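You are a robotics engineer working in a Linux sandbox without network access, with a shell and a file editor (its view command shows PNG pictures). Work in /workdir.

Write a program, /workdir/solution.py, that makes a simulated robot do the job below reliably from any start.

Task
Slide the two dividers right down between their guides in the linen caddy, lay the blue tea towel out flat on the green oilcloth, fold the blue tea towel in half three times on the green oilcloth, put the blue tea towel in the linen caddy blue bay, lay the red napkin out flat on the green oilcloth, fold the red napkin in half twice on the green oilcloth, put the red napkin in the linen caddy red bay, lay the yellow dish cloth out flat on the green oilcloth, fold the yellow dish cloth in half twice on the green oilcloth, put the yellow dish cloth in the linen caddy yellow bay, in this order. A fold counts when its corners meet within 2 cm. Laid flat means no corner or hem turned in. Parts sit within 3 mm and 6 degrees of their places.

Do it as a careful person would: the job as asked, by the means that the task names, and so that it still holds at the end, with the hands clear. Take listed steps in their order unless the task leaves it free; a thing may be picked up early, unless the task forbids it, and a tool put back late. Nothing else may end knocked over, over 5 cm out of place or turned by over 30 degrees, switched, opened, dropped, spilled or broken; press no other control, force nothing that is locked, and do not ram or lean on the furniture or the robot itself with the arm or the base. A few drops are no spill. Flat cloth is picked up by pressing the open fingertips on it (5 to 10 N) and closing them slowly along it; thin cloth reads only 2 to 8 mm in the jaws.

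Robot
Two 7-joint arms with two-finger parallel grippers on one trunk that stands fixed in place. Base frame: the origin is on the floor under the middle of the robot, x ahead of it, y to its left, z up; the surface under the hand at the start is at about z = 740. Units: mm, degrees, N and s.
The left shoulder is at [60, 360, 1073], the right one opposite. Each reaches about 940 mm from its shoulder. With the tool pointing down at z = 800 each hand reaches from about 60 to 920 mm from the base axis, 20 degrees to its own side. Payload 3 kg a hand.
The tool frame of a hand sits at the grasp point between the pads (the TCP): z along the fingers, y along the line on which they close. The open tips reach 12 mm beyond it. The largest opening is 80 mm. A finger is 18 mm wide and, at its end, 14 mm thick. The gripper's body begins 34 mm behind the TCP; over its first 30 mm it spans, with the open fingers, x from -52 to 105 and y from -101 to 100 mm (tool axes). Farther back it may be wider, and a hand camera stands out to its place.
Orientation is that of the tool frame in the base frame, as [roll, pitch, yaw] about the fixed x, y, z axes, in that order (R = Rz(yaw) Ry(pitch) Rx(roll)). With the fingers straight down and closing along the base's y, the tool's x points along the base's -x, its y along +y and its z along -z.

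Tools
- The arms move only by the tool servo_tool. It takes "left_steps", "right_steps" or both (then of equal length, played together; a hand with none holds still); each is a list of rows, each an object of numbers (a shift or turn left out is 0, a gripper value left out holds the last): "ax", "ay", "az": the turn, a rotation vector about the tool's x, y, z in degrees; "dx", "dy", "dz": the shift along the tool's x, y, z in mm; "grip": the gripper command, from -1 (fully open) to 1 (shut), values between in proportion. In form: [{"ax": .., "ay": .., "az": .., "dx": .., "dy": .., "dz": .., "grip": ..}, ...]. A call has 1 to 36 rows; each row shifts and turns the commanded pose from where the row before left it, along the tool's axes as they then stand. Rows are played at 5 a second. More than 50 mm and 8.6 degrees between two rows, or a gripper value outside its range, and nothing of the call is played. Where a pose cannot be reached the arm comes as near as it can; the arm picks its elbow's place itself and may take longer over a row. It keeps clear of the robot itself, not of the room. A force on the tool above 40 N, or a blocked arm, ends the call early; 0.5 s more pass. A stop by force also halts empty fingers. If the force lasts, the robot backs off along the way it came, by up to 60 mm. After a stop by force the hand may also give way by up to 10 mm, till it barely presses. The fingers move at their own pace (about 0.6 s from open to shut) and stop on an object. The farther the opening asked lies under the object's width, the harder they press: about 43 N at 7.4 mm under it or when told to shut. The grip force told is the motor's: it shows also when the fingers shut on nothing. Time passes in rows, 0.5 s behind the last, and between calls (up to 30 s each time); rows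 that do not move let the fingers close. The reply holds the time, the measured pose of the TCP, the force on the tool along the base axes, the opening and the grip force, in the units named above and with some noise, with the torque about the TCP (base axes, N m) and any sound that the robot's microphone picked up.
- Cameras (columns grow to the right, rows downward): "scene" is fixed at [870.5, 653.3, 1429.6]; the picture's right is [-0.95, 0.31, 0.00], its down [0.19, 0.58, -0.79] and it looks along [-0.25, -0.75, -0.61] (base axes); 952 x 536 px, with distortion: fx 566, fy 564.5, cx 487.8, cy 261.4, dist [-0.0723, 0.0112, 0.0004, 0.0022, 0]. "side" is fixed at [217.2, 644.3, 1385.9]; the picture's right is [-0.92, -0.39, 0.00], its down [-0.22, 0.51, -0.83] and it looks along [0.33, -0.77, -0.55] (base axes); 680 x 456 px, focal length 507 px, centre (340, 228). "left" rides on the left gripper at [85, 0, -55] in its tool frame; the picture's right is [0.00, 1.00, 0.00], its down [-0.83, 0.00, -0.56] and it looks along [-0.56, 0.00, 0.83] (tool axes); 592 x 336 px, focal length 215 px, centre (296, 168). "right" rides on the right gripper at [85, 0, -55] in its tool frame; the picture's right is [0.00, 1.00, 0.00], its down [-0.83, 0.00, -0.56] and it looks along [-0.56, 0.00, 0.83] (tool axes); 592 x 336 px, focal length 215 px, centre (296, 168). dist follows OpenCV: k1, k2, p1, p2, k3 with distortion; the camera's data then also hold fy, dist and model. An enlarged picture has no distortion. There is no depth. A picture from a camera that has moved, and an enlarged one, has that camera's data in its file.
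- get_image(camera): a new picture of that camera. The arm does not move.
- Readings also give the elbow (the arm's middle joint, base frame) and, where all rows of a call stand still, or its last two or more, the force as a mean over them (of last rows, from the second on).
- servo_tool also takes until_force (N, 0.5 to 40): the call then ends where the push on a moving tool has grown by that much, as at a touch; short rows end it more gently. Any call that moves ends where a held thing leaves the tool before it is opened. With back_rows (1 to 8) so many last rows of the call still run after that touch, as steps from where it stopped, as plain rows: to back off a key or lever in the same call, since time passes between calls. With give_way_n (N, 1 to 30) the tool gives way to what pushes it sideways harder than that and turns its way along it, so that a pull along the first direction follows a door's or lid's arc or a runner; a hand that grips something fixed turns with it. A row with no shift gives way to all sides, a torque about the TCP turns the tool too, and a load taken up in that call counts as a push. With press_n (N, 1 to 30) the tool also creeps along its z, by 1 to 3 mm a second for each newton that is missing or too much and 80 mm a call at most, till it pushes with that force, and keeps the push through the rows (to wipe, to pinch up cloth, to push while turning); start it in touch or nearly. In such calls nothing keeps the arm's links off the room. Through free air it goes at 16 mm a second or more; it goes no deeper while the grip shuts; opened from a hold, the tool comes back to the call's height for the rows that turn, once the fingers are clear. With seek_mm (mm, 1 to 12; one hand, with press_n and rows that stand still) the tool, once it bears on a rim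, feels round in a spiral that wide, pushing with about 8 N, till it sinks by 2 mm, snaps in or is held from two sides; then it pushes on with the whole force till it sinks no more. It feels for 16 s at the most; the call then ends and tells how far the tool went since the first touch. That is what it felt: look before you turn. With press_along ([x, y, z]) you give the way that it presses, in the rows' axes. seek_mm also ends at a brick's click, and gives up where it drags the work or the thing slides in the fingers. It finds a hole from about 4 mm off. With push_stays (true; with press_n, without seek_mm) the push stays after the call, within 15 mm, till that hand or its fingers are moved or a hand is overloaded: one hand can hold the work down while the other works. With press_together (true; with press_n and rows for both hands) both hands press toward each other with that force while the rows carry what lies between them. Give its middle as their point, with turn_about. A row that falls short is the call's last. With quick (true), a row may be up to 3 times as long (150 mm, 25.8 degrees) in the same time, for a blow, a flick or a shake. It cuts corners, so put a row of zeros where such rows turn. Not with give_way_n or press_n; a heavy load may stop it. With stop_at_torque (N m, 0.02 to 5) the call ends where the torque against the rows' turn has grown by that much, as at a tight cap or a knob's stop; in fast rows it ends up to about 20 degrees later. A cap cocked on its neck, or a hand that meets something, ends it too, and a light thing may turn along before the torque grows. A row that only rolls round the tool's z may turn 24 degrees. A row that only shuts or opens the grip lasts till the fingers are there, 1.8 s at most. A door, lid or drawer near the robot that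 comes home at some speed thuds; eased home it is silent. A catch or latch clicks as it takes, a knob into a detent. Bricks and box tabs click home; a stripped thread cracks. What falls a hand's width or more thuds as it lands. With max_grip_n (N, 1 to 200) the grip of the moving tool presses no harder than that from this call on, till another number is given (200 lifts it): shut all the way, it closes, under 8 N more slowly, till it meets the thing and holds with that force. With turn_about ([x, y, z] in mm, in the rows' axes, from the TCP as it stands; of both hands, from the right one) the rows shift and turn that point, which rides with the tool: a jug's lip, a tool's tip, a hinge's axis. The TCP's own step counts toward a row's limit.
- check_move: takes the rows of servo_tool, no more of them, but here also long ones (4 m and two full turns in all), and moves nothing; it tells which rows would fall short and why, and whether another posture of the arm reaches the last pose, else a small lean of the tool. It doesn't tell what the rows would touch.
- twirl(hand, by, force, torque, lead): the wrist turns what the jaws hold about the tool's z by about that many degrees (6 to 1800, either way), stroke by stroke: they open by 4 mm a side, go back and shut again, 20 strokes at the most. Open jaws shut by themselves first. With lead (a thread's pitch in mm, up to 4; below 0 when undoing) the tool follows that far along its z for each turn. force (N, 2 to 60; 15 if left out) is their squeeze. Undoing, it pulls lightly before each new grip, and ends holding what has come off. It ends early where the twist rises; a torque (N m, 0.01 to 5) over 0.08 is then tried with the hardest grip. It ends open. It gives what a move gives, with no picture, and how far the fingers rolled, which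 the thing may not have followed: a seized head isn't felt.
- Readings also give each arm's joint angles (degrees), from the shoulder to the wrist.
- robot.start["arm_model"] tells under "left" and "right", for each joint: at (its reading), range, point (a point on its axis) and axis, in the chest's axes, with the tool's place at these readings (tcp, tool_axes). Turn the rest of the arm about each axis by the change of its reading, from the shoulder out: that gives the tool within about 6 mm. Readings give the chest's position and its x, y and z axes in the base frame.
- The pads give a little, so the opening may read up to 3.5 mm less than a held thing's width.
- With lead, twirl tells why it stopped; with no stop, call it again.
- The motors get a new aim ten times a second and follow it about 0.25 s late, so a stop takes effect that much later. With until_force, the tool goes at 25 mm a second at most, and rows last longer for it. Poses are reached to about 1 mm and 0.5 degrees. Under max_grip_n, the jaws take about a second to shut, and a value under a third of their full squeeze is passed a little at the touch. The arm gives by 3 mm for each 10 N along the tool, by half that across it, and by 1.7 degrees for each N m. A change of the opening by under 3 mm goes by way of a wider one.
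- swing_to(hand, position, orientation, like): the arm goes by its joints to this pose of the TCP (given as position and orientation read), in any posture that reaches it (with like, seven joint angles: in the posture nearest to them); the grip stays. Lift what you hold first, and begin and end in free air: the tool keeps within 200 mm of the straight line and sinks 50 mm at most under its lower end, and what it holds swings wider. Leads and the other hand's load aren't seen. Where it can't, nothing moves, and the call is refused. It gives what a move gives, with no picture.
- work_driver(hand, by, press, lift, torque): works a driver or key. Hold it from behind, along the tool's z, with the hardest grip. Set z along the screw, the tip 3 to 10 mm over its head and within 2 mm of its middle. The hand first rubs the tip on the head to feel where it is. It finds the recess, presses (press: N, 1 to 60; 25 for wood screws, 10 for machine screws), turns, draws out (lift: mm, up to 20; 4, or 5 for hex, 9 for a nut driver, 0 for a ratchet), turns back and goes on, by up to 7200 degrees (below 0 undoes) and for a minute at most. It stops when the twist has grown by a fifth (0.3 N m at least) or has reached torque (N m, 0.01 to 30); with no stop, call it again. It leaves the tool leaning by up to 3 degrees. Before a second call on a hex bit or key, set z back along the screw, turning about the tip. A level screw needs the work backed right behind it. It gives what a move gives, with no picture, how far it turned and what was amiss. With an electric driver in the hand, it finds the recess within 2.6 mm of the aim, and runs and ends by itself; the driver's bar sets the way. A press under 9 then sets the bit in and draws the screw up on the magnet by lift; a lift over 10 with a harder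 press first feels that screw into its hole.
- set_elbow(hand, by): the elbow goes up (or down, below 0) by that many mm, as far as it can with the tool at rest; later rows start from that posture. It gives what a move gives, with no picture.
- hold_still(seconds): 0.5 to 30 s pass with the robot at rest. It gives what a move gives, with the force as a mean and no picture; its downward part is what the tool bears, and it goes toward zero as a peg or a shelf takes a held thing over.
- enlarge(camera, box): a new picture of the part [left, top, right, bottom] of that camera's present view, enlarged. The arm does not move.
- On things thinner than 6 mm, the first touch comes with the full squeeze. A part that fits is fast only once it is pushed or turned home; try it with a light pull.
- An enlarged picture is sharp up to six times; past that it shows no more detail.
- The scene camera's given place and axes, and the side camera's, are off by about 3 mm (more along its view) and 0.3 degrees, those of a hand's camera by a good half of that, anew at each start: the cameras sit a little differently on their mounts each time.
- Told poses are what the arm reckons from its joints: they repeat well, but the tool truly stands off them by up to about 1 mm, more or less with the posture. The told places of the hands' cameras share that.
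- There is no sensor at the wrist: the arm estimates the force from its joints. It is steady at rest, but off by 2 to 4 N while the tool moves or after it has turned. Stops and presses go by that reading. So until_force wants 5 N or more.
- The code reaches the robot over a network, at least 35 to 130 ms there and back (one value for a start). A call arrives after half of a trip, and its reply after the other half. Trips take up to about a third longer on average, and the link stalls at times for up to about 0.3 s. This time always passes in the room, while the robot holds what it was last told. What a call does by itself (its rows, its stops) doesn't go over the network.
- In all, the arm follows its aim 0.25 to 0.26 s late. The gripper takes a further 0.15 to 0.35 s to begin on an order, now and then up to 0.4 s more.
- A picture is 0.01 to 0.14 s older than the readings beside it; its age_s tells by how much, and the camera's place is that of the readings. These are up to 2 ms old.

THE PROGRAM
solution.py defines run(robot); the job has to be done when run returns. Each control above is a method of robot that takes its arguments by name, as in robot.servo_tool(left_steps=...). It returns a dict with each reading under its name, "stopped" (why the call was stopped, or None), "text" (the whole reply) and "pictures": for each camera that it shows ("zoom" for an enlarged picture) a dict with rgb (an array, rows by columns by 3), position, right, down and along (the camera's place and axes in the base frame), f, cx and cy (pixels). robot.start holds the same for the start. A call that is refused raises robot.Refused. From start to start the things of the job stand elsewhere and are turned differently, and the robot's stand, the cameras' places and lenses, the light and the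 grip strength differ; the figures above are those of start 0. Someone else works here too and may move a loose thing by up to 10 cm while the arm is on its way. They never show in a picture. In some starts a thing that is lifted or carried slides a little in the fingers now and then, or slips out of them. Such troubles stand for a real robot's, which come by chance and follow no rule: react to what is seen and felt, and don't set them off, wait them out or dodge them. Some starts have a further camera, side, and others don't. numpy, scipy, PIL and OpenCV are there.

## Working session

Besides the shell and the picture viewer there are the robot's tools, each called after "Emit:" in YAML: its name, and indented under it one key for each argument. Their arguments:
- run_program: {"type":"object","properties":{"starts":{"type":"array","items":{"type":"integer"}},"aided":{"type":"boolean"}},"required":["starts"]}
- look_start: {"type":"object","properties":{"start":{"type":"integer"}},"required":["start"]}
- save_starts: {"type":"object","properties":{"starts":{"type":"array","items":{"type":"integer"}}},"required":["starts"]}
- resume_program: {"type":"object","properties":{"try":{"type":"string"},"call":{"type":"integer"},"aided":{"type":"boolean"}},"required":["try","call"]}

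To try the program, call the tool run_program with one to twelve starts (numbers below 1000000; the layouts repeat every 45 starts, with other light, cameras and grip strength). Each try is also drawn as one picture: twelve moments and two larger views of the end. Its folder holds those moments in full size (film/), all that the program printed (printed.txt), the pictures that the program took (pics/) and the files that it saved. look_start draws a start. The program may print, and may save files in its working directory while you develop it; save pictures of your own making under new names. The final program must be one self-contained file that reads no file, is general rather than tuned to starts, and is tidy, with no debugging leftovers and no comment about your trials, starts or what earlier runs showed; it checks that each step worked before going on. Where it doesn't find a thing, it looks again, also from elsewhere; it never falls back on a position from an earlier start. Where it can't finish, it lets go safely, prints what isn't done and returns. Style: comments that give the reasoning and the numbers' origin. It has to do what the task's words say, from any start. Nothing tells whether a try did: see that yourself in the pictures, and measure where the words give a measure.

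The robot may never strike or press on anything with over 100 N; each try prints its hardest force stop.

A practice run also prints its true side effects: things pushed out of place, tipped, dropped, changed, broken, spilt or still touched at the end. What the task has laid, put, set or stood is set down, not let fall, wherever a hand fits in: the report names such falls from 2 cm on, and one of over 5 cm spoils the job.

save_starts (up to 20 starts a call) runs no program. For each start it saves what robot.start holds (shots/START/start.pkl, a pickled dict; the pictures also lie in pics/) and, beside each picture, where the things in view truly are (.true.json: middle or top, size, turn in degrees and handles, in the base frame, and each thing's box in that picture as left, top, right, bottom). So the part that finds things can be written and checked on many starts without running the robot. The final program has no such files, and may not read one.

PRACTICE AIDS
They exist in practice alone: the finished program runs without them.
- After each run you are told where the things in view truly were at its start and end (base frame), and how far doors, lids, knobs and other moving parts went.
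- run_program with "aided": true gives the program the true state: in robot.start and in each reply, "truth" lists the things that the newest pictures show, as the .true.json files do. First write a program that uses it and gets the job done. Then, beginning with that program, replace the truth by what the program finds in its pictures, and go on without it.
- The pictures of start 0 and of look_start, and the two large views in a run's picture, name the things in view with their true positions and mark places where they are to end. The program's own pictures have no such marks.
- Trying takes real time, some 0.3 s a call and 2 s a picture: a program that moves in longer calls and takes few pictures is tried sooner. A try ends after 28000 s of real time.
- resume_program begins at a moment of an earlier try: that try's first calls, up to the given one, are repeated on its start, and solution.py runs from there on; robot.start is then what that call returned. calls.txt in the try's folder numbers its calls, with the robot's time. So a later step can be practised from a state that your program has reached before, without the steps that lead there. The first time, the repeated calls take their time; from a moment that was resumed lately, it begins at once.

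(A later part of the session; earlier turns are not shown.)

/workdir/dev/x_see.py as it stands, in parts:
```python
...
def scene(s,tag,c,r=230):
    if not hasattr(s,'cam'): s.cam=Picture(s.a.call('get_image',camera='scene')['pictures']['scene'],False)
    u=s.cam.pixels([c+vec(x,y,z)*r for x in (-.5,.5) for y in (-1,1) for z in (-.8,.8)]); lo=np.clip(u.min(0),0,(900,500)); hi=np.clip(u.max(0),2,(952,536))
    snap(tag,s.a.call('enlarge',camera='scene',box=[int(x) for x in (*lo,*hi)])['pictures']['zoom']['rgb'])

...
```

View /workdir/view/a.png

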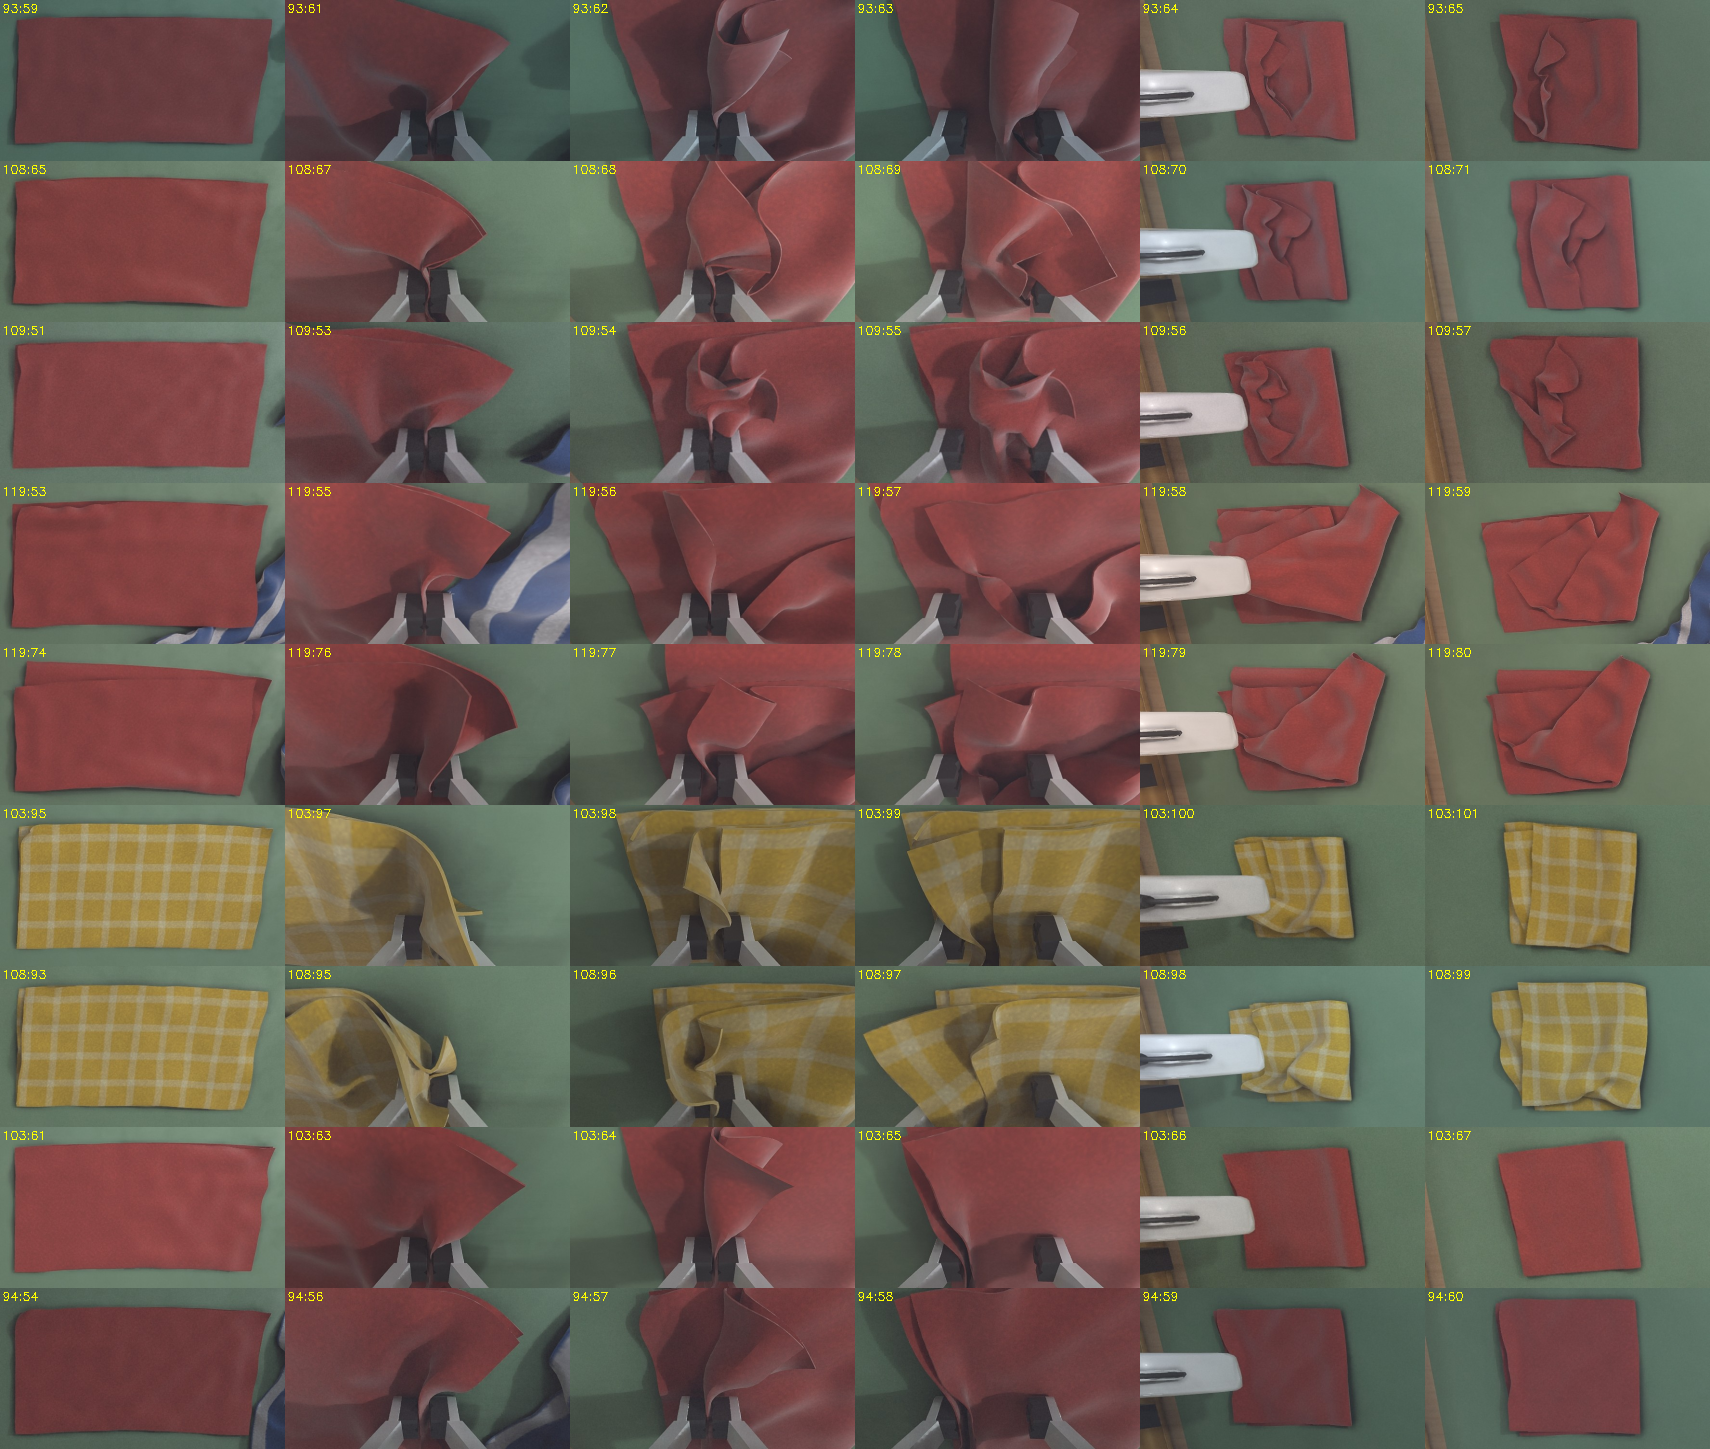

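```bash
cd /workdir; cat > dev/an60.py <<'EOF'
import json,sys,glob,numpy as np,itertools
S=lambda x:str(np.round(np.array(x)).astype(int).tolist()).replace(', ',',')
for run in sys.argv[1:]:
    for d in sorted(glob.glob(f'runs/{run}_start*'),key=lambda d:int(d.split('start')[1])):
        try: L=open(d+'/rec.jsonl').readlines()
        except OSError: continue
        order=None
        for l in L:
            r=json.loads(l); o=r.get('opt',{}); s=d.split('start')[1]
            if r['kind']=='fold' and r['layers']==2:
                b=np.array(r['before']); k=np.argsort(b[:,1]); lo=k[:2][np.argsort(b[k[:2],2])]; 
                # the partner of the bottom corner along the strip's length is the top one
                hi=[j for j in k[2:]]; own=np.array(r['before'])
                top=[j for j in hi if (j-lo[0])%2==1][0]; order=[lo[0],lo[1],[j for j in hi if j!=top][0],top]
            if r['kind']=='stow' and len(r['after']):
                way=o.get('way',-1 if r['name']=='blue' else 1); b=np.array(r['before'])[order]; c=np.array(r['after'])[order]
                B=np.c_[-(b[:,1]-b[0,1]),b[:,0]-b[0,0]][1:]; C=np.c_[-way*(c[:,0]-c[0,0]),-way*(c[:,1]-c[0,1])][1:]
                print(s,r['pic'],r['name'][0],o.get('bite'),o.get('upgap'),'before',S(B),'after',S(C),'z',S(c[:,2]-746),'upz',S(np.array(o['up'])[order][:,2]-o.get('upz',0)))
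EOF
python3 dev/an60.py 058; echo; grep -n -v -E "bear|elbow|pinch|taut" runs/058_start90/log.txt | sed -n '/A0.*/,$p' | grep -B14 -A6 -m1 -E "TROUBLE" | cut -c1-200; echo; grep -v -E "elbow|bay " runs/058_start117/log.txt | head -40 | cut -c1-200
```

```text
90 51 r 44 2.8 before [[3,0],[10,6],[-9,7]] after [[-10,-10],[-14,-7],[-43,-24]] z [5,10,25,17] upz [780,783,785,839]
90 82 y 36 3.6 before [[2,0],[2,-3],[-3,-2]] after [[0,-2],[-1,2],[-17,-11]] z [1,6,15,10] upz [789,791,805,816]
91 69 r 44 2.1 before [[-10,-10],[-8,-15],[-5,-14]] after [[-19,0],[-42,-1],[-25,0]] z [1,5,1,8] upz [761,774,801,785]
93 73 r 36 10.2 before [[-1,0],[-2,2],[-67,43]] after [[1,16],[1,4],[-3,9]] z [1,0,9,20] upz [796,802,807,827]
94 68 r 36 2.3 before [[5,0],[10,-2],[2,-4]] after [[6,0],[8,1],[-9,-3]] z [1,1,3,4] upz [787,791,787,806]
95 49 b 44 6.7 before [[6,-29],[12,-30],[1,-3]] after [[30,-52],[57,-76],[59,-61]] z [1,1,1,28] upz [785,786,785,801]
95 75 r 36 3.1 before [[2,1],[10,10],[5,4]] after [[7,-1],[17,6],[1,-3]] z [1,3,1,5] upz [807,803,803,819]
95 101 y 36 3.6 before [[-3,0],[11,2],[0,-3]] after [[3,3],[7,-2],[-6,-1]] z [1,3,6,12] upz [795,799,794,818]
99 50 b 44 7.0 before [[-3,-1],[12,2],[8,-1]] after [[7,6],[23,-23],[37,-47]] z [6,1,1,10] upz [781,784,785,795]
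99 73 r 44 3.0 before [[14,29],[-5,-3],[-5,2]] after [[4,26],[-10,6],[-22,10]] z [3,13,2,8] upz [791,794,813,823]
99 97 y 44 11.0 before [[3,-1],[10,4],[5,10]] after [[51,-35],[48,-36],[30,-47]] z [1,1,4,5] upz [780,784,795,813]
103 48 b 44 6.3 before [[1,0],[9,4],[8,6]] after [[65,-90],[71,-87],[69,-89]] z [1,1,7,8] upz [780,792,797,800]
103 75 r 44 3.3 before [[-1,1],[-4,2],[0,2]] after [[4,7],[-21,2],[-4,17]] z [3,5,9,7] upz [795,777,821,801]
103 109 y 36 4.0 before [[-6,3],[-2,11],[-33,1]] after [[-5,4],[3,40],[-25,27]] z [1,14,6,9] upz [787,805,801,844]
108 54 b 44 4.1 before [[0,2],[-1,-3],[1,-1]] after [[32,-5],[21,-31],[58,-49]] z [1,1,1,1] upz [778,777,781,777]
108 79 r 44 2.4 before [[-1,1],[-109,44],[-86,24]] after [[-5,1],[-6,2],[10,8]] z [2,1,6,0] upz [770,773,784,762]
108 107 y 36 3.8 before [[-7,-1],[29,8],[-9,0]] after [[21,30],[53,57],[21,46]] z [1,1,1,17] upz [819,830,791,831]
109 65 r 44 2.9 before [[-3,0],[17,4],[-73,49]] after [[-12,1],[-9,3],[-30,8]] z [1,6,8,6] upz [784,800,797,813]
119 88 r 44 2.0 before [[14,33],[7,31],[-172,24]] after [[17,-3],[43,29],[-57,-16]] z [12,17,3,1] upz [789,741,767,913]

57:[140 t=204 r=491] look 20 0.62 own [[591,-218,741],[599,92,756],[436,1,741],[350,-224,685]] open 0.65 top 773.0
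58:[140 t=204 r=491] act in  
59:[146 t=213 r=508] look 21 0.77 own [[717,-248,741],[722,66,755],[465,-16,743],[421,-259,741]] open 0.77 top 774.0
60:[146 t=213 r=508] act A0.56  [ 2.  7. 11.  7.]
64:[158 t=235 r=558] look 22 0.71 own [[697,-68,742],[343,39,738],[444,-218,741],[567,-220,741]] open 0.72 top 780.0
65:[158 t=235 r=558] act in  
66:[163 t=242 r=569] look 23 0.79 own [[725,-37,742],[344,36,732],[445,-218,742],[604,-201,741]] open 0.76 top 774.0
67:[163 t=242 r=569] act A0.70  [ 74. 144.   0.   1.]
72:[177 t=267 r=634] look 24 0.82 own [[355,79,702],[327,-313,691],[576,-346,741],[595,65,741]] open 0.84 top 754.0
73:[179 t=269 r=637] look 24 0.20 own [[355,79,702],[327,-313,691],[576,-346,741],[595,65,741]] open 0.84 top 754.0
74:[181 t=271 r=640] look 24 0.73 own [[355,79,702],[327,-313,691],[576,-346,741],[595,65,741]] open 0.84 top 754.0
75:[183 t=272 r=642] look 24 0.78 own [[355,79,702],[327,-313,691],[576,-346,741],[595,65,741]] open 0.84 top 754.0
76:[183 t=272 r=642] act drape  
79:[188 t=283 r=666] SHORT {'left': (array([ 376.5, -270.1, 1128.8]), -185.0246904928794, array([20.1, -2.4]), array([ 376.1, -271.7, 1067.7]), [41.7, 26.4, 31.3, 89.5, -35.7, 62.7, -100.3])}
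80:[188 t=283 r=666] TROUBLE an arm fell short
81:[191 t=287 r=674] SHORT {'left': (array([ 375.5, -272.5, 1128.8]), -185.07089104537874, array([20. , -2.2]), array([ 376.8, -271.5, 1076.2]), [41.6, 26.0, 31.5, 88.8, -35.3, 63.5, -100.8])}
82:[191 t=287 r=674] LETGO an arm fell short
83:[194 t=290 r=681] SHORT {'left': (array([ 376.8, -271.6, 1128.8]), -184.97089104537866, array([20. , -2.1]), array([ 376.1, -271.4, 1089.9]), [41.6, 25.5, 31.8, 87.6, -34.7, 65.1, -101.6])}
84:[194 t=290 r=681] LETGO an arm fell short
85:[205 t=303 r=708] SHORT {'right': (array([ 892.3,  -91.2, 1109.2]), 0.0, array([8.5, 9.2]), array([ 805.6, -184.7, 1116.3]), [9.6, 55.6, 6.3, 26.2, 1.0, 97.5, 13.1]), 'left': (array([ 598.5,  288.8
86:[205 t=303 r=708] TROUBLE an arm fell short

[6 t=4 r=6] oil [ 522.2 -141.5] [200.2 234.8] {'left': array([-0.3, -0.3], dtype=float32), 'right': array([-0.2, -0.3], dtype=float32)}
[11 t=10 r=12] plate 0.99 [ 843.8 -268.    68.3]
[11 t=10 r=12] plate 0.8 [ 798.7 -246.6   67.8]
[11 t=10 r=12] pull [-0.  0.]
[13 t=12 r=15] plate 0.99 [ 846.3 -263.2   68.4]
[17 t=19 r=21] STOP servo_tool row 10 (right hand): the held thing left the tool [548, 237, 1137] [13, 5, -2, 100, 5, 97, 12] [675, -456, 857] [-24, 30, 16, 112, -13, 39, -87]
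[17 t=19 r=21] FIT stopped in row 10 (right hand): the held thing left the tool; the commanded pose is now the measured one
[23 t=24 r=29] stray 4 [ 810.8 -312.6  775.6   65.6    7.1  181.4] 5158/11553=0.45 (array([ 807., -313.,  776.]), [186.0, 6.0, 46.0], None)
[27 t=29 r=36] stray 5 [ 808.8 -312.7  776.8   65.2    8.6  176.1] 9426/23264=0.41 (array([ 807., -313.,  776.]), [186.0, 6.0, 46.0], None)
[29 t=35 r=43] NUDGE
[38 t=47 r=62] stray 6 [ 803.3 -310.2  777.4   65.     7.3    9.6] 8743/23309=0.38 (array([ 801., -311.,  776.]), [186.0, 6.0, 46.0], None)
[40 t=53 r=68] NUDGE
[49 t=66 r=89] stray 7 [ 794.7 -309.4  772.3   65.6   10.5  185.2] 8347/23247=0.36 (array([ 794., -308.,  776.]), [186.0, 6.0, 46.0], None)
[51 t=72 r=95] NUDGE
[60 t=83 r=113] stray 8 [ 790.7 -305.2  774.7   63.3    9.2  186.4] 7927/23750=0.33 (array([ 789., -306.,  776.]), [186.0, 6.0, 46.0], None)
[62 t=89 r=119] NUDGE
[71 t=100 r=139] stray 9 [ 784.1 -303.   759.6   58.5  -13.4   -1.5] 6115/20722=0.30 (array([ 783., -300.,  762.]), [186.0, 6.0, 46.0], None)
[73 t=106 r=145] NUDGE
[82 t=119 r=166] stray 10 [ 755.  -307.7  778.4   58.9  -31.6   -4.1] 7150/21546=0.33 (array([ 769., -296.,  761.]), [186.0, 6.0, 46.0], None)
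[85 t=129 r=179] retrieve 0.0 [ 1.4 -0.1  4.1]
[90 t=133 r=188] stray 11 [ 749.1 -297.6  776.3   48.9  -30.8   -1. ] 6639/18312=0.36 (array([ 762., -289.,  761.]), [186.0, 6.0, 46.0], None)
[93 t=143 r=199] retrieve 45.1 [-0.3 -0.2  0.9]
[94 t=146 r=205] FIT the arms would meet
[106 t=166 r=238] stray 13 [ 378.3 -110.6  743.7   90.    -0.2   -1.4] 16906/17021=0.99 (array([ 377., -110.,  743.]), [186.0, 6.0, 46.0], None)
[108 t=175 r=248] STOP servo_tool row 11 (right hand): the force on the tool passed its limit at 40 N  [548, 237, 1135] [13, 5, -1, 100, 5, 97, 12] [379, -146, 752] [36, 21, -1, 155, 3, 3, -58]
[109 t=176 r=252] STOP servo_tool row 1 (right hand): the force on the tool passed its limit at 40 N  [548, 237, 1135] [13, 5, -1, 100, 5, 97, 12] [379, -146, 752] [36, 21, -1, 155, 3, 4, -58]
[109 t=176 r=252] retrieve 54.9 [ 0.7 -0.6  3.8]
[114 t=180 r=263] stray 14 [ 379.5 -110.5  745.2   90.    -0.2  179.2] 16951/17077=0.99 (array([ 379., -110.,  743.]), [186.0, 6.0, 46.0], None)
[117 t=191 r=278] retrieve 44.8 [0.1 1.  2.5]
[122 t=203 r=294] pass 5.6 44.8 [-0.2  0.5  0.3]
[137 t=226 r=330] stray 17 [ 378.6 -139.7  764.    90.3   -0.4   89.7] 7658/7807=0.98 (array([ 378., -140.,  763.]), [186.0, 6.0, 46.0], None)
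[140 t=235 r=338] retrieve 5.6 [0.1 0.2 0. ]
[142 t=239 r=346] aim 1 [[60.0, -0.31], [32.0, -0.36], [77.89, -0.23]] w5.88 bare18.10 [[671.03, -552.69], [671.13, -482.69], [672.56, -581.09]]
[144 t=241 r=349] aim -1 [[60.0, -0.44], [32.0, -0.6], [78.07, -0.52]] w5.96 bare18.21 [[670.38, -552.69], [670.52, -482.69], [672.56, -581.08]]
[146 t=245 r=355]  down [0.6 0.2 1. ] 0.08934600652609959 5.6
[149 t=248 r=358] seated [ 0.2  0.2 -0.7]
[153 t=252 r=364] plate 0.7 [ 782.8 -223.6   46.1]
[153 t=252 r=364] pull [-0.  0.]
[155 t=254 r=366] plate 0.77 [ 783.  -223.9   46.6]
[159 t=261 r=371] STOP servo_tool row 8 (right hand): the held thing left the tool [549, 236, 1137] [-22, 7, 36, 100, 2, 98, 14] [681, -316, 860] [-2, 29, 6, 111, -5, 39, -52]
```

```bash
cd /workdir; grep -v -E "elbow|bay " runs/058_start117/log.txt | sed -n '41,62p' | cut -c1-170; sed -n '/^class Fitter/,$p' src/52_caddy.py
```

```text
[159 t=261 r=371] FIT stopped in row 8 (right hand): the held thing left the tool; the commanded pose is now the measured one
[164 t=265 r=378] stray 23 [ 866.3 -139.9  776.2   44.6   -7.4   92.9] 199/1814=0.11 (array([ 780., -228.,  769.]), [186.0, 6.0, 46.0], None)
[168 t=269 r=385] stray 24 [ 828.9 -175.6  748.5   42.8   49.1   92.1] -247/3724=-0.07 (array([ 780., -228.,  769.]), [186.0, 6.0, 46.0], None)
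[172 t=275 r=393] stray 25 [ 742.3 -270.7  741.2   23.6  -15.3   96.7] -988/2904=-0.34 (array([ 780., -228.,  769.]), [186.0, 6.0, 46.0], None)
[181 t=286 r=403] FIT the divider that slipped was not found
[183 t=288 r=405] plate 0.87 [ 781.9 -228.4   47.2]
[183 t=288 r=406] pull [-0.  0.]
[185 t=291 r=408] plate 0.91 [ 779.3 -227.5   46.8]
[191 t=300 r=419] aim 1 [[60.0, -0.86], [32.0, -0.91], [77.93, -0.7]] w5.95 bare18.17 [[504.59, -552.44], [504.63, -482.44], [501.56, -580.92]]
[193 t=301 r=421] aim -1 [[60.0, -0.51], [32.0, -0.56], [77.75, -0.67]] w5.99 bare18.10 [[502.05, -552.44], [502.17, -482.44], [501.56, -581.08]]
[195 t=303 r=423] STOP servo_tool row 4 (right hand): the held thing left the tool [552, 238, 1135] [-22, 7, 36, 100, 2, 98, 14] [502, -510, 815] [-22, 16, 2, 143, -2, 20
[195 t=303 r=423]  down [-0.6 -0.2 33.4] 0.0665996670194886 0.0
[201 t=309 r=431] stray 30 [ 502.  -495.2  766.1   89.8   -0.6   92.6] 614/7840=0.08 (array([ 502., -494.,  769.]), [186.0, 6.0, 46.0], None)
[209 t=316 r=443] stray 31 [ 490.2 -500.3  761.1   89.6   -0.6  107.3] 4483/5625=0.80 (array([ 502., -494.,  769.]), [186.0, 6.0, 46.0], None)
[213 t=322 r=449] stray 32 [ 502.9 -495.8  767.    89.8   -0.6   91.3] 712/7825=0.09 (array([ 502., -494.,  769.]), [186.0, 6.0, 46.0], None)
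[217 t=326 r=454] stray 33 [ 501.6 -494.   769.4   90.    -0.    96.6] 2434/8377=0.29 (array([ 502., -494.,  769.]), [186.0, 6.0, 46.0], None)
[221 t=330 r=462] stray 34 [ 501.3 -497.3  762.    89.9   -1.3   93.6] 349/7687=0.05 (array([ 502., -494.,  769.]), [186.0, 6.0, 46.0], None)
[226 t=337 r=468] FIT the divider that slipped was not found
[236 t=346 r=479] FIT the dividers were not found
[248 t=355 r=496] stray 40 [ 491.8 -501.5  761.4   89.8   -0.9  109.8] 4038/4946=0.82 (array([ 502., -494.,  769.]), [186.0, 6.0, 46.0], None)
[252 t=362 r=503] stray 41 [ 501.8 -495.9  767.7   90.    -0.9   93.3] 556/7854=0.07 (array([ 502., -494.,  769.]), [186.0, 6.0, 46.0], None)
[256 t=366 r=509] stray 42 [ 501.2 -492.   771.    89.9   -0.3   98.6] 2408/8356=0.29 (array([ 502., -494.,  769.]), [186.0, 6.0, 46.0], None)
class Fitter:
    """Moves the dividers from their stand into the caddy, with the right hand. The guides leave
    1 mm to either side, less than the camera is off; so the divider in the jaws and its place are
    measured in the same pictures, and the camera's error drops out."""

    GRIP = PLATE_TOP - 10.0                 # height of the TCP on a divider that stands
    HOVER = GRIP + 47.0                     # its lower edge is then 8 mm over the caddy's rim
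    OFFSET = 16.0                           # held so far off its middle, its nearer end is in view

    def __init__(self, bench):
        self.bench, self.arms = bench, bench.arms
        self.drawn = np.zeros(2)            # how far the stand has been drawn from its place
        self.across = np.zeros(2)           # from the nearer divider to the stand's middle
        self.astray = False                 # a divider has left the stand and is not yet in its slot
        self.filled = []                    # the slots that have their dividers
        self.misses = 0                     # how often this divider has met a guide

    def go(self, *stances, **options):
        self.arms.move(*({"right": stance} for stance in stances), **options)

    def holding(self, hand="right"):
        return self.arms.loaded(hand) and 2.0 < self.arms.gap(hand) < 9.0

    def plates_near(self, xy, half, allowed):
        picture = self.bench.zoom("right", Grid(xy, half, 10).corners(FLOOR + 20))
        snap('d', picture.rgb)                                                              #DBG
        return plates_in(picture, self.bench.white["right"], allowed)

    # ----- out of the stand

    def spare(self, count):
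        """The dividers that still stand outside the caddy, the nearest first."""
        beyond = self.bench.middle + (self.bench.half[0] + 70, -50)
        places = [beyond + shift for shift in ((0, 0), (-60, -110), (-60, 130), (-170, 0))]
        plates = []
        for place in places if self.bench.stand is None else [self.bench.stand] + places:
            self.go(eased_reach("right", viewpoint(place - (170, 0), 350, 0, 0)), gap=80)
            self.arms.raise_elbow("right")
            plates = self.plates_near(place, (170, 230), lambda xy: ~self.bench.in_caddy(xy, 30))
            if len(plates) >= count:
                return sorted(plates, key=lambda plate: dist(plate.xy, SHOULDER["right"][:2]))
        self.astray = self.across.any()
        raise Trouble("the dividers were not found")

    def astride(self, plate, offset=OFFSET):
        return Stance(at(plate.xy - offset * toward(plate.yaw), self.GRIP), plate.yaw)

    def reach_for(self, plate, offset=OFFSET):
        """Looks again from beside a divider, and lowers the open fingers on both sides of it."""
        beside = 90 * left_of(toward(plate.yaw))
        self.go(eased_reach("right", self.astride(plate, offset).moved(beside).level(self.GRIP + 140)), gap=80)
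        seen = self.plates_near(plate.xy, (125, 125), lambda xy: np.linalg.norm(xy - plate.xy, axis=1) < 20)
        if not seen or dist(seen[0].xy, plate.xy) > 15:
            raise Trouble("the divider is no longer there")
        stance = eased_reach("right", self.astride(Plate(seen[0].xy, wrap(seen[0].yaw, plate.yaw, 180)), offset))
        self.go(eased_reach("right", stance.moved(UP * 60)), stance.moved(UP * 32), gap=40)
        if self.arms.feel("right", stance, 9, 40) > 4:
            raise Trouble("a finger came down on something")
        return stance

    def draw_near(self, plates):
        """If the farther divider is out of an upright hand's reach, the stand is drawn nearer by
        the other one. Returns the shift."""
        way = left_of(toward(plates[0].yaw))
        way *= -np.sign(way @ outward("right", plates[0].xy))
        shift = next((way * pull for pull in range(0, 130, 4)
                      if reaches("right", self.astride(plates[-1]).moved(way * pull), 10 if pull else 2)), None)
        if shift is None:
            raise Trouble("the dividers are out of reach")
        if shift.any():
            stance = self.reach_for(plates[0], 0)
            # Leaning fingers need a wider opening to stay loose round the divider.
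            slack = 4 + np.linalg.norm(stance.lean) / 4
            self.arms.grip(["right"], [PLATE_THICK + 2 * slack])
            self.go(eased_reach("right", self.astride(plates[0], 0).moved(shift + way * slack)), speed=60)
            self.go(self.arms.stance("right").moved(UP * 60), gap=30, speed=150)
        say('pull', shift)                                                                  #DBG
        return shift

    def take(self, plate, back):
        """Draws a divider out of the stand; `back` is the shift that first returns the stand."""
        stance = self.reach_for(plate)
        self.arms.grip(["right"], [0])
        if not self.holding():
            raise Trouble("the divider was missed")
        self.astray = True
        if back.any():
            stance = next((stance.moved(back * share) for share in np.linspace(1, 0, 21)
                           if reaches("right", stance.moved(back * share), 4)), stance)
            self.go(stance, speed=60)
        return stance.xy + self.OFFSET * toward(stance.yaw)

    def fetch(self, count):
        """Takes the farther divider first, so that the nearer one can put the stand back."""
        for _ in range(3):
            plates = self.spare(count)
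            if count == 2:
                self.across = (plates[-1].xy - plates[0].xy) / 2
            self.bench.stand = plates[0].xy + self.across
            shift = self.draw_near(plates)
            if not shift.any():
                place = self.take(plates[-1], -self.drawn if count == 1 else np.zeros(2))
                if count == 1:
                    self.bench.stand, self.drawn = place + self.across, self.drawn + place - plates[0].xy
                return
            self.drawn, self.bench.stand = self.drawn + shift, self.bench.stand + shift
        raise Trouble("the stand does not come nearer")

    # ----- into the caddy

    def lifting(self, hand="right"):
        """The legs that take a hand straight up, slowly for the depth of the stand's slots."""
        now = self.arms.stance(hand)
        top = max(now.spot[2] + 30, self.GRIP + 75)
        return [({hand: now.moved(UP * 24)}, 80), ({hand: eased_reach(hand, now.level(top))}, 200)]

    def aim(self, slot):
        """Measures a slot anew, and gives the stance that puts the held divider in it. The slot is the
        middle of the bare strip between two paints, seen from both sides since the divider would hide it."""
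        along, across = at(toward(slot.yaw), 0), at(left_of(toward(slot.yaw)), 0)
        middle, held, strip = at(slot.xy, FLOOR), [], []
        for side in (1, -1):
            view = self.astride(slot).level(self.HOVER).moved(20 * along + side * 35 * across)
            legs = self.lifting() + [({"right": view.moved(UP * 28)}, 350)] if side > 0 else []
            dbg_drop(self, legs, view)                                                      #DBG
            self.arms.follow(self.arms.route(legs + [({"right": view}, 200)]))
            picture = self.bench.zoom("right", None)
            snap('a', picture.rgb)                                                          #DBG
            hand = self.arms.stance("right")
            tool_x, tool_y = hand.axes.T[:2]
            top = hand.carry([0, 0, self.GRIP - PLATE_TOP])
            (inner, _), (outer, width) = (stripe_at(picture, top + a * tool_x, top + b * tool_x, tool_y, PLATE_THICK, 2.9)
                                          for a, b in ((22, 42), (50, 70)))
            # The outline ends at the lower corner.
            end = outer + tool_x * (PLATE_HALF - self.OFFSET - 60) + UP * (FLOOR - PLATE_TOP)
            end += tool_x * edge_at(picture, end + np.outer(np.linspace(-1.5, 1.5, 9), tool_y), tool_x, 9)
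            held.append([(point - hand.spot) @ hand.axes[:, :2] for point in (outer, inner, end)])
            (near, bare), (far, _) = (stripe_at(picture, middle + a * along, middle + b * along, across, STRIP, 7)
                                      for a, b in ((-80, -35), (-10, 35)))
            end = middle - along * PAINT_HALF
            end += along * edge_at(picture, end - side * np.outer(np.linspace(15, 45, 30), across), along, 5.5)
            strip.append([near[:2], far[:2], end[:2]])
            say('aim', side, np.round(held[-1], 2).tolist(), f'w{width:.2f} bare{bare:.2f}', np.round(strip[-1], 2).tolist())   #DBG
            # Nearer to the camera, the top edge looks wider: by a fifth if it has tilted by 8 degrees.
            if abs(width / PLATE_THICK - 1) > 0.2 or abs(bare - STRIP) > 2:
                raise Trouble("the divider or the caddy has shifted")
        # Seen from above, the tool's frame at a yaw of 0 is the base frame with x reversed.
        (own, own_way), (place, way) = (self.midpoint(*np.mean(points, axis=0) * flip, half)
                                        for points, flip, half in ((held, (-1, 1), PLATE_HALF), (strip, 1, PAINT_HALF)))
        yaw = heading(way) - heading(own_way)
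        return Plate(place, heading(way)), Stance(at(place - turned(own, yaw), self.GRIP), yaw)

    @staticmethod
    def midpoint(near, far, end, half):
        """The middle and direction of a line through near and far that begins abreast of `end`."""
        way = unit(far - near)
        return near + way * ((end - near) @ way + half), way

    def slide_in(self, goal):
        """Lowers the divider till it bears, and tells whether that was the floor. With one end on
        a guide it swivels in the jaws, and stops 15 to 18 mm too high."""
        self.go(goal.moved(UP * 47), goal.moved(UP * 41), speed=120)
        short = self.arms.feel("right", goal.moved(-UP * 6), 8, 20) - 6
        say(' down', self.arms.stance("right").spot - goal.spot, self.arms.stance("right").yaw - goal.yaw, self.arms.gap('right'))   #DBG
        return short < 10 and self.holding()

    def seated(self, slot):
        """Seen aslant, a divider hides the paint behind it up to its top edge. That is found 13 mm
        off if it stands beside its guides, or 24 mm too high; the camera's error makes up to 3 mm."""
        along, across = at(toward(slot.yaw), 0), at(left_of(toward(slot.yaw)), 0)
        self.go(self.astride(slot).moved(UP * 47), self.astride(slot).moved(UP * 47 + 30 * along + 50 * across), speed=200)
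        picture = self.bench.zoom("right", None)
        snap('a', picture.rgb)                                                              #DBG
        steps = np.linspace(-12, 12, 49)
        points = at(slot.xy, PLATE_TOP) + np.linspace(-60, 30, 90)[:, None, None] * along + (steps[:, None] - PLATE_THICK / 2) * across
        colours = picture.sample(points)[0].reshape(3, 30, -1, 3).mean(1)
        paint = np.any(list(painted(tint(colours) - self.bench.white["right"]).values()), axis=0)
        offs = np.ptp(steps) * (paint.mean(1) - 0.5)
        say('seated', np.round(offs, 1))                                                    #DBG
        return np.abs(offs).max() < 6

    def insert(self, slot):
        """One try; tells whether the divider is in. From the third on it is aimed a little aside."""
        slot, goal = self.aim(slot)
        aside = (0, 0, 0.6, -0.6, 1.1, -1.1)[self.misses % 6]
        if not self.slide_in(goal.moved(aside * left_of(toward(goal.yaw)))):
            self.misses += 1
            return False
        self.arms.grip(["right"], [30])
        if not self.seated(slot):
            return False
        self.filled.append(slot)
        return True

    # ----- after a miss or a slip

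    def evidence(self, picture):
        """See stray_in. Known wood: the caddy but for its paints, the stand and the dividers in them."""
        bench, bays = self.bench, sorted(self.bench.bays.values(), key=lambda bay: bay.centre[0])
        yaw = bench.slots()[0].yaw - 90
        first, last = (bay.centre + way * toward(yaw) * bay.length / 2 for bay, way in ((bays[0], -1), (bays[-1], 1)))
        middle, half = (first + last) / 2, vec(dist(first, last) / 2, PAINT_HALF)
        paint = np.any([picture.silhouette(block(at(bay.centre, FLOOR), (bay.length / 2 - 4, PAINT_HALF - 4, 0), yaw)) for bay in bays], axis=0)
        paint &= picture.silhouette(block(at(middle, FLOOR + 40), at(half + 2, 0), yaw))
        known = picture.silhouette(block(at(middle, TABLE + 23), at(half + RIM + 5, 24), yaw)) & ~paint
        for slot in self.filled:
            known |= picture.silhouette(block(at(slot.xy, FLOOR + 23), (PLATE_HALF, 7, 25), slot.yaw))
        known |= picture.silhouette(block(at(bench.stand, TABLE + 10), (52, 62, 12), heading(self.across)))
        if not self.filled:
            known |= picture.silhouette(block(at(bench.stand - self.across, FLOOR + 23), (9, PLATE_HALF + 8, 26), heading(self.across)))
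        # Beyond the table's near edge, the caddy and the oilcloth's left edge are other things.
        low, high = vec(bench.table_edge + 5, middle[1] - 130), vec(bench.table_edge + 800, bench.middle[1] + 140)
        known |= ~picture.silhouette(block(at((low + high) / 2, TABLE), at((high - low) / 2, 0)))
        on_green = picture.silhouette(block(at(bench.middle, TABLE), at(bench.half - 5, 0)))
        values = 2 * woodiness(picture, bench.white["right"], on_green & ~known) - 1
        return np.where(known, np.minimum(values, 0), values)

    def find_stray(self, last_seen):
        """Looks from two sides at the place where the hand was, then all along its way."""
        caddy = np.mean([bay.centre for bay in self.bench.bays.values()], axis=0)
        places = [last_seen, self.bench.stand, (self.bench.stand + caddy) / 2, caddy, self.bench.middle - (100, 30)]
        low, high = caddy - (200, 0), self.bench.middle + (330, 60)
        for _ in range(7):
            place, pictures = np.clip(places.pop(0), low, high), []
            for shift in ((-75, 0), (75, 40)):
                self.go(eased_reach("right", viewpoint(place + shift, 340, 90)), gap=80)
                self.arms.raise_elbow("right")
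                pictures.append(self.bench.zoom("right", Grid(place, (250, 160), 10).corners(FLOOR + 20)))
            pose = stray_in(pictures, [self.evidence(picture) for picture in pictures])
            if pose is not None:
                if dist(np.clip(pose[:2], low, high), place) < 70:
                    return pose
                places.insert(0, pose[:2])
            if not places:
                break
        self.astray = False
        raise Trouble("the divider that slipped was not found")

    def retrieve(self, last_seen):
        """Grips a stray divider across, however it lies. Tells whether it is now held as out of the
        stand; one that lay flat is passed to the left hand, which can stand it up."""
        pose = self.find_stray(last_seen)
        axis, _, normal = Rotation.from_euler("ZYX", pose[3:], degrees=True).as_matrix().T
        axis *= np.sign(axis[:2] @ toward(70))
        upright, yaw = abs(normal[2]) < 0.35, wrap(heading(axis), 70)
        stance = Stance(pose[:3] + (13 * UP - self.OFFSET * axis if upright else 5 * UP - 35 * axis), yaw)
        if not (self.bench.in_caddy(stance.xy) or self.bench.fits("right", stance)):
            stance = Stance(stance.spot, yaw, -10 * toward(yaw))        # lifts the camera over the caddy's rim
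        stance = eased_reach("right", stance)
        self.go(eased_reach("right", stance.level(self.GRIP + 90)), stance.level(self.GRIP + 50), gap=34 if upright else 62)
        if self.arms.feel("right", stance, 9, 40) > 12:
            self.nudge(pose)
            return False
        self.arms.grip(["right"], [0, 0])
        say('retrieve', self.arms.gap('right'), self.arms.stance('right').spot - stance.spot)   #DBG
        if 40 < self.arms.gap("right") < 50:
            held = self.arms.stance("right")
            self.pass_over((pose[:3] - held.spot) @ held.axes, axis @ held.axes)
        return self.holding() and upright and abs(axis[2]) < 0.05 and not stance.lean.any()

    def nudge(self, pose):
        """Where a finger finds no room beside a divider, the shut fingers press on it and slide it
        toward the middle of the caddy, or of the oilcloth."""
        goal = self.bench.bays["yellow"].centre - (30, 0) if self.bench.in_caddy(pose[:2]) else self.bench.middle
        across = left_of(toward(pose[3]))
        stance = eased_reach("right", Stance(pose[:3] + 10 * UP, wrap(pose[3], 70, 180)))
        say('NUDGE')                                                                        #DBG
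        self.arms.follow(self.arms.route(self.lifting()))
        self.go(stance.level(self.GRIP + 60), gap=0)
        self.arms.feel("right", stance, 6, 40)
        self.arms.feel("right", self.arms.stance("right").moved(across * np.sign(across @ (goal - pose[:2])) * 25), 15)

    def pass_over(self, middle, axis):
        """The right hand holds a divider by its long edges; `middle` and `axis` are in its tool frame.
        Both hands lean by 45 degrees, and the left one takes the upper edge 90 mm farther along."""
        giving = Stance(vec(self.bench.middle[0] - 100, -20, TABLE + 140), 0, (0, 45))
        self.arms.follow(self.arms.route(self.lifting() + [({"right": giving}, 300)]))
        giving = self.arms.stance("right")
        middle, along, down = giving.carry(middle), unit(giving.axes @ (axis * (1, 0, 1))), -giving.axes[:, 1]
        taking = Stance.of(middle + 55 * along - 13 * down, np.c_[along, np.cross(down, along), down], -180)
        self.arms.move({"left": taking.drawn_back(130)}, {"left": taking.drawn_back(35)}, speed=350, gap=50)
        tipshot(self.bench, ['left'])                                                       #DBG
        if self.arms.feel("left", taking, 9, 40) > 8:
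            raise Trouble("the left hand met the divider")
        self.arms.grip(["left"], [20, 0, 0])
        say('pass', self.arms.gap('left'), self.arms.gap('right'), self.arms.force('left'))  #DBG
        if self.holding("left"):
            self.arms.grip(["right"], [66])

    def free_hands(self):
        """What a hand still holds is stood on the near part of the oilcloth; pressed down there, it
        swivels level. Returns where the divider was last."""
        carrier = next((hand for hand in HANDS if self.arms.loaded(hand)), None)
        place = self.arms.stance("right").xy
        for hand in HANDS:
            if hand != carrier and self.arms.stance(hand).spot[2] < TABLE + 200:
                self.arms.move({hand: eased_reach(hand, self.arms.stance(hand).drawn_back(70))}, speed=200)
        if carrier:
            place = self.bench.middle - (self.bench.half[0] - 55, 0)
            self.arms.move({OTHER[carrier]: self.bench.aside(OTHER[carrier])})
            over = Stance(at(place + (0, 55 if carrier == "left" else -self.OFFSET), self.GRIP + 75), -90 * SIDE[carrier])
            self.arms.follow(self.arms.route(self.lifting(carrier) + [({carrier: over}, 300), ({carrier: over.level(TABLE + 70)}, 200)]))
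            self.arms.feel(carrier, over.level(TOUCH), 10)
            self.arms.grip([carrier], np.linspace(self.arms.gap(carrier), min(80, self.arms.gap(carrier) + 30), 4))
            self.arms.move({carrier: over}, speed=150)
        if dist(self.arms.stance("left").spot, self.bench.aside("left").spot) > 10:
            self.arms.move({"left": self.bench.aside("left")}, gap=80)
        if carrier:
            self.bench.find_bays()
        return place

    def fit_both(self):
        for number in (1, 0):
            self.astray, self.misses = False, 0
            for _ in range(14):
                try:
                    last_seen = self.free_hands()
                    if not self.astray:
                        self.fetch(number + 1)
                    elif not self.retrieve(last_seen):
                        continue
                    if self.insert(self.bench.slots()[number]):
                        break
                except Trouble as trouble:
                    say('FIT', trouble)                                                     #DBG
            else:
                self.free_hands()
                raise Trouble("a divider could not be put in")
```

```bash
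cd /workdir; ls runs/058_start99/film | head -20; ls shots | head -3; python3 - <<'EOF'
import cv2,numpy as np,glob
a=cv2.imread(sorted(glob.glob('runs/058_start99/film/*'))[5]); print(a.shape)
b=cv2.imread(sorted(glob.glob('shots/9/pics/*scene.png'))[0]); print(b.shape)
h=536; r=lambda x:cv2.resize(x,(int(x.shape[1]*h/x.shape[0]),h))
cv2.imwrite('view/a.png',np.hstack([r(a),r(b)]))
EOF
```

```text
00_0s.png
01_36s.png
02_70s.png
03_108s.png
04_154s.png
05_215s.png
06_271s.png
07_380s.png
08_527s.png
09_650s.png
10_762s.png
11_852s.png
0
1
10
(400, 640, 3)
(536, 952, 3)
```

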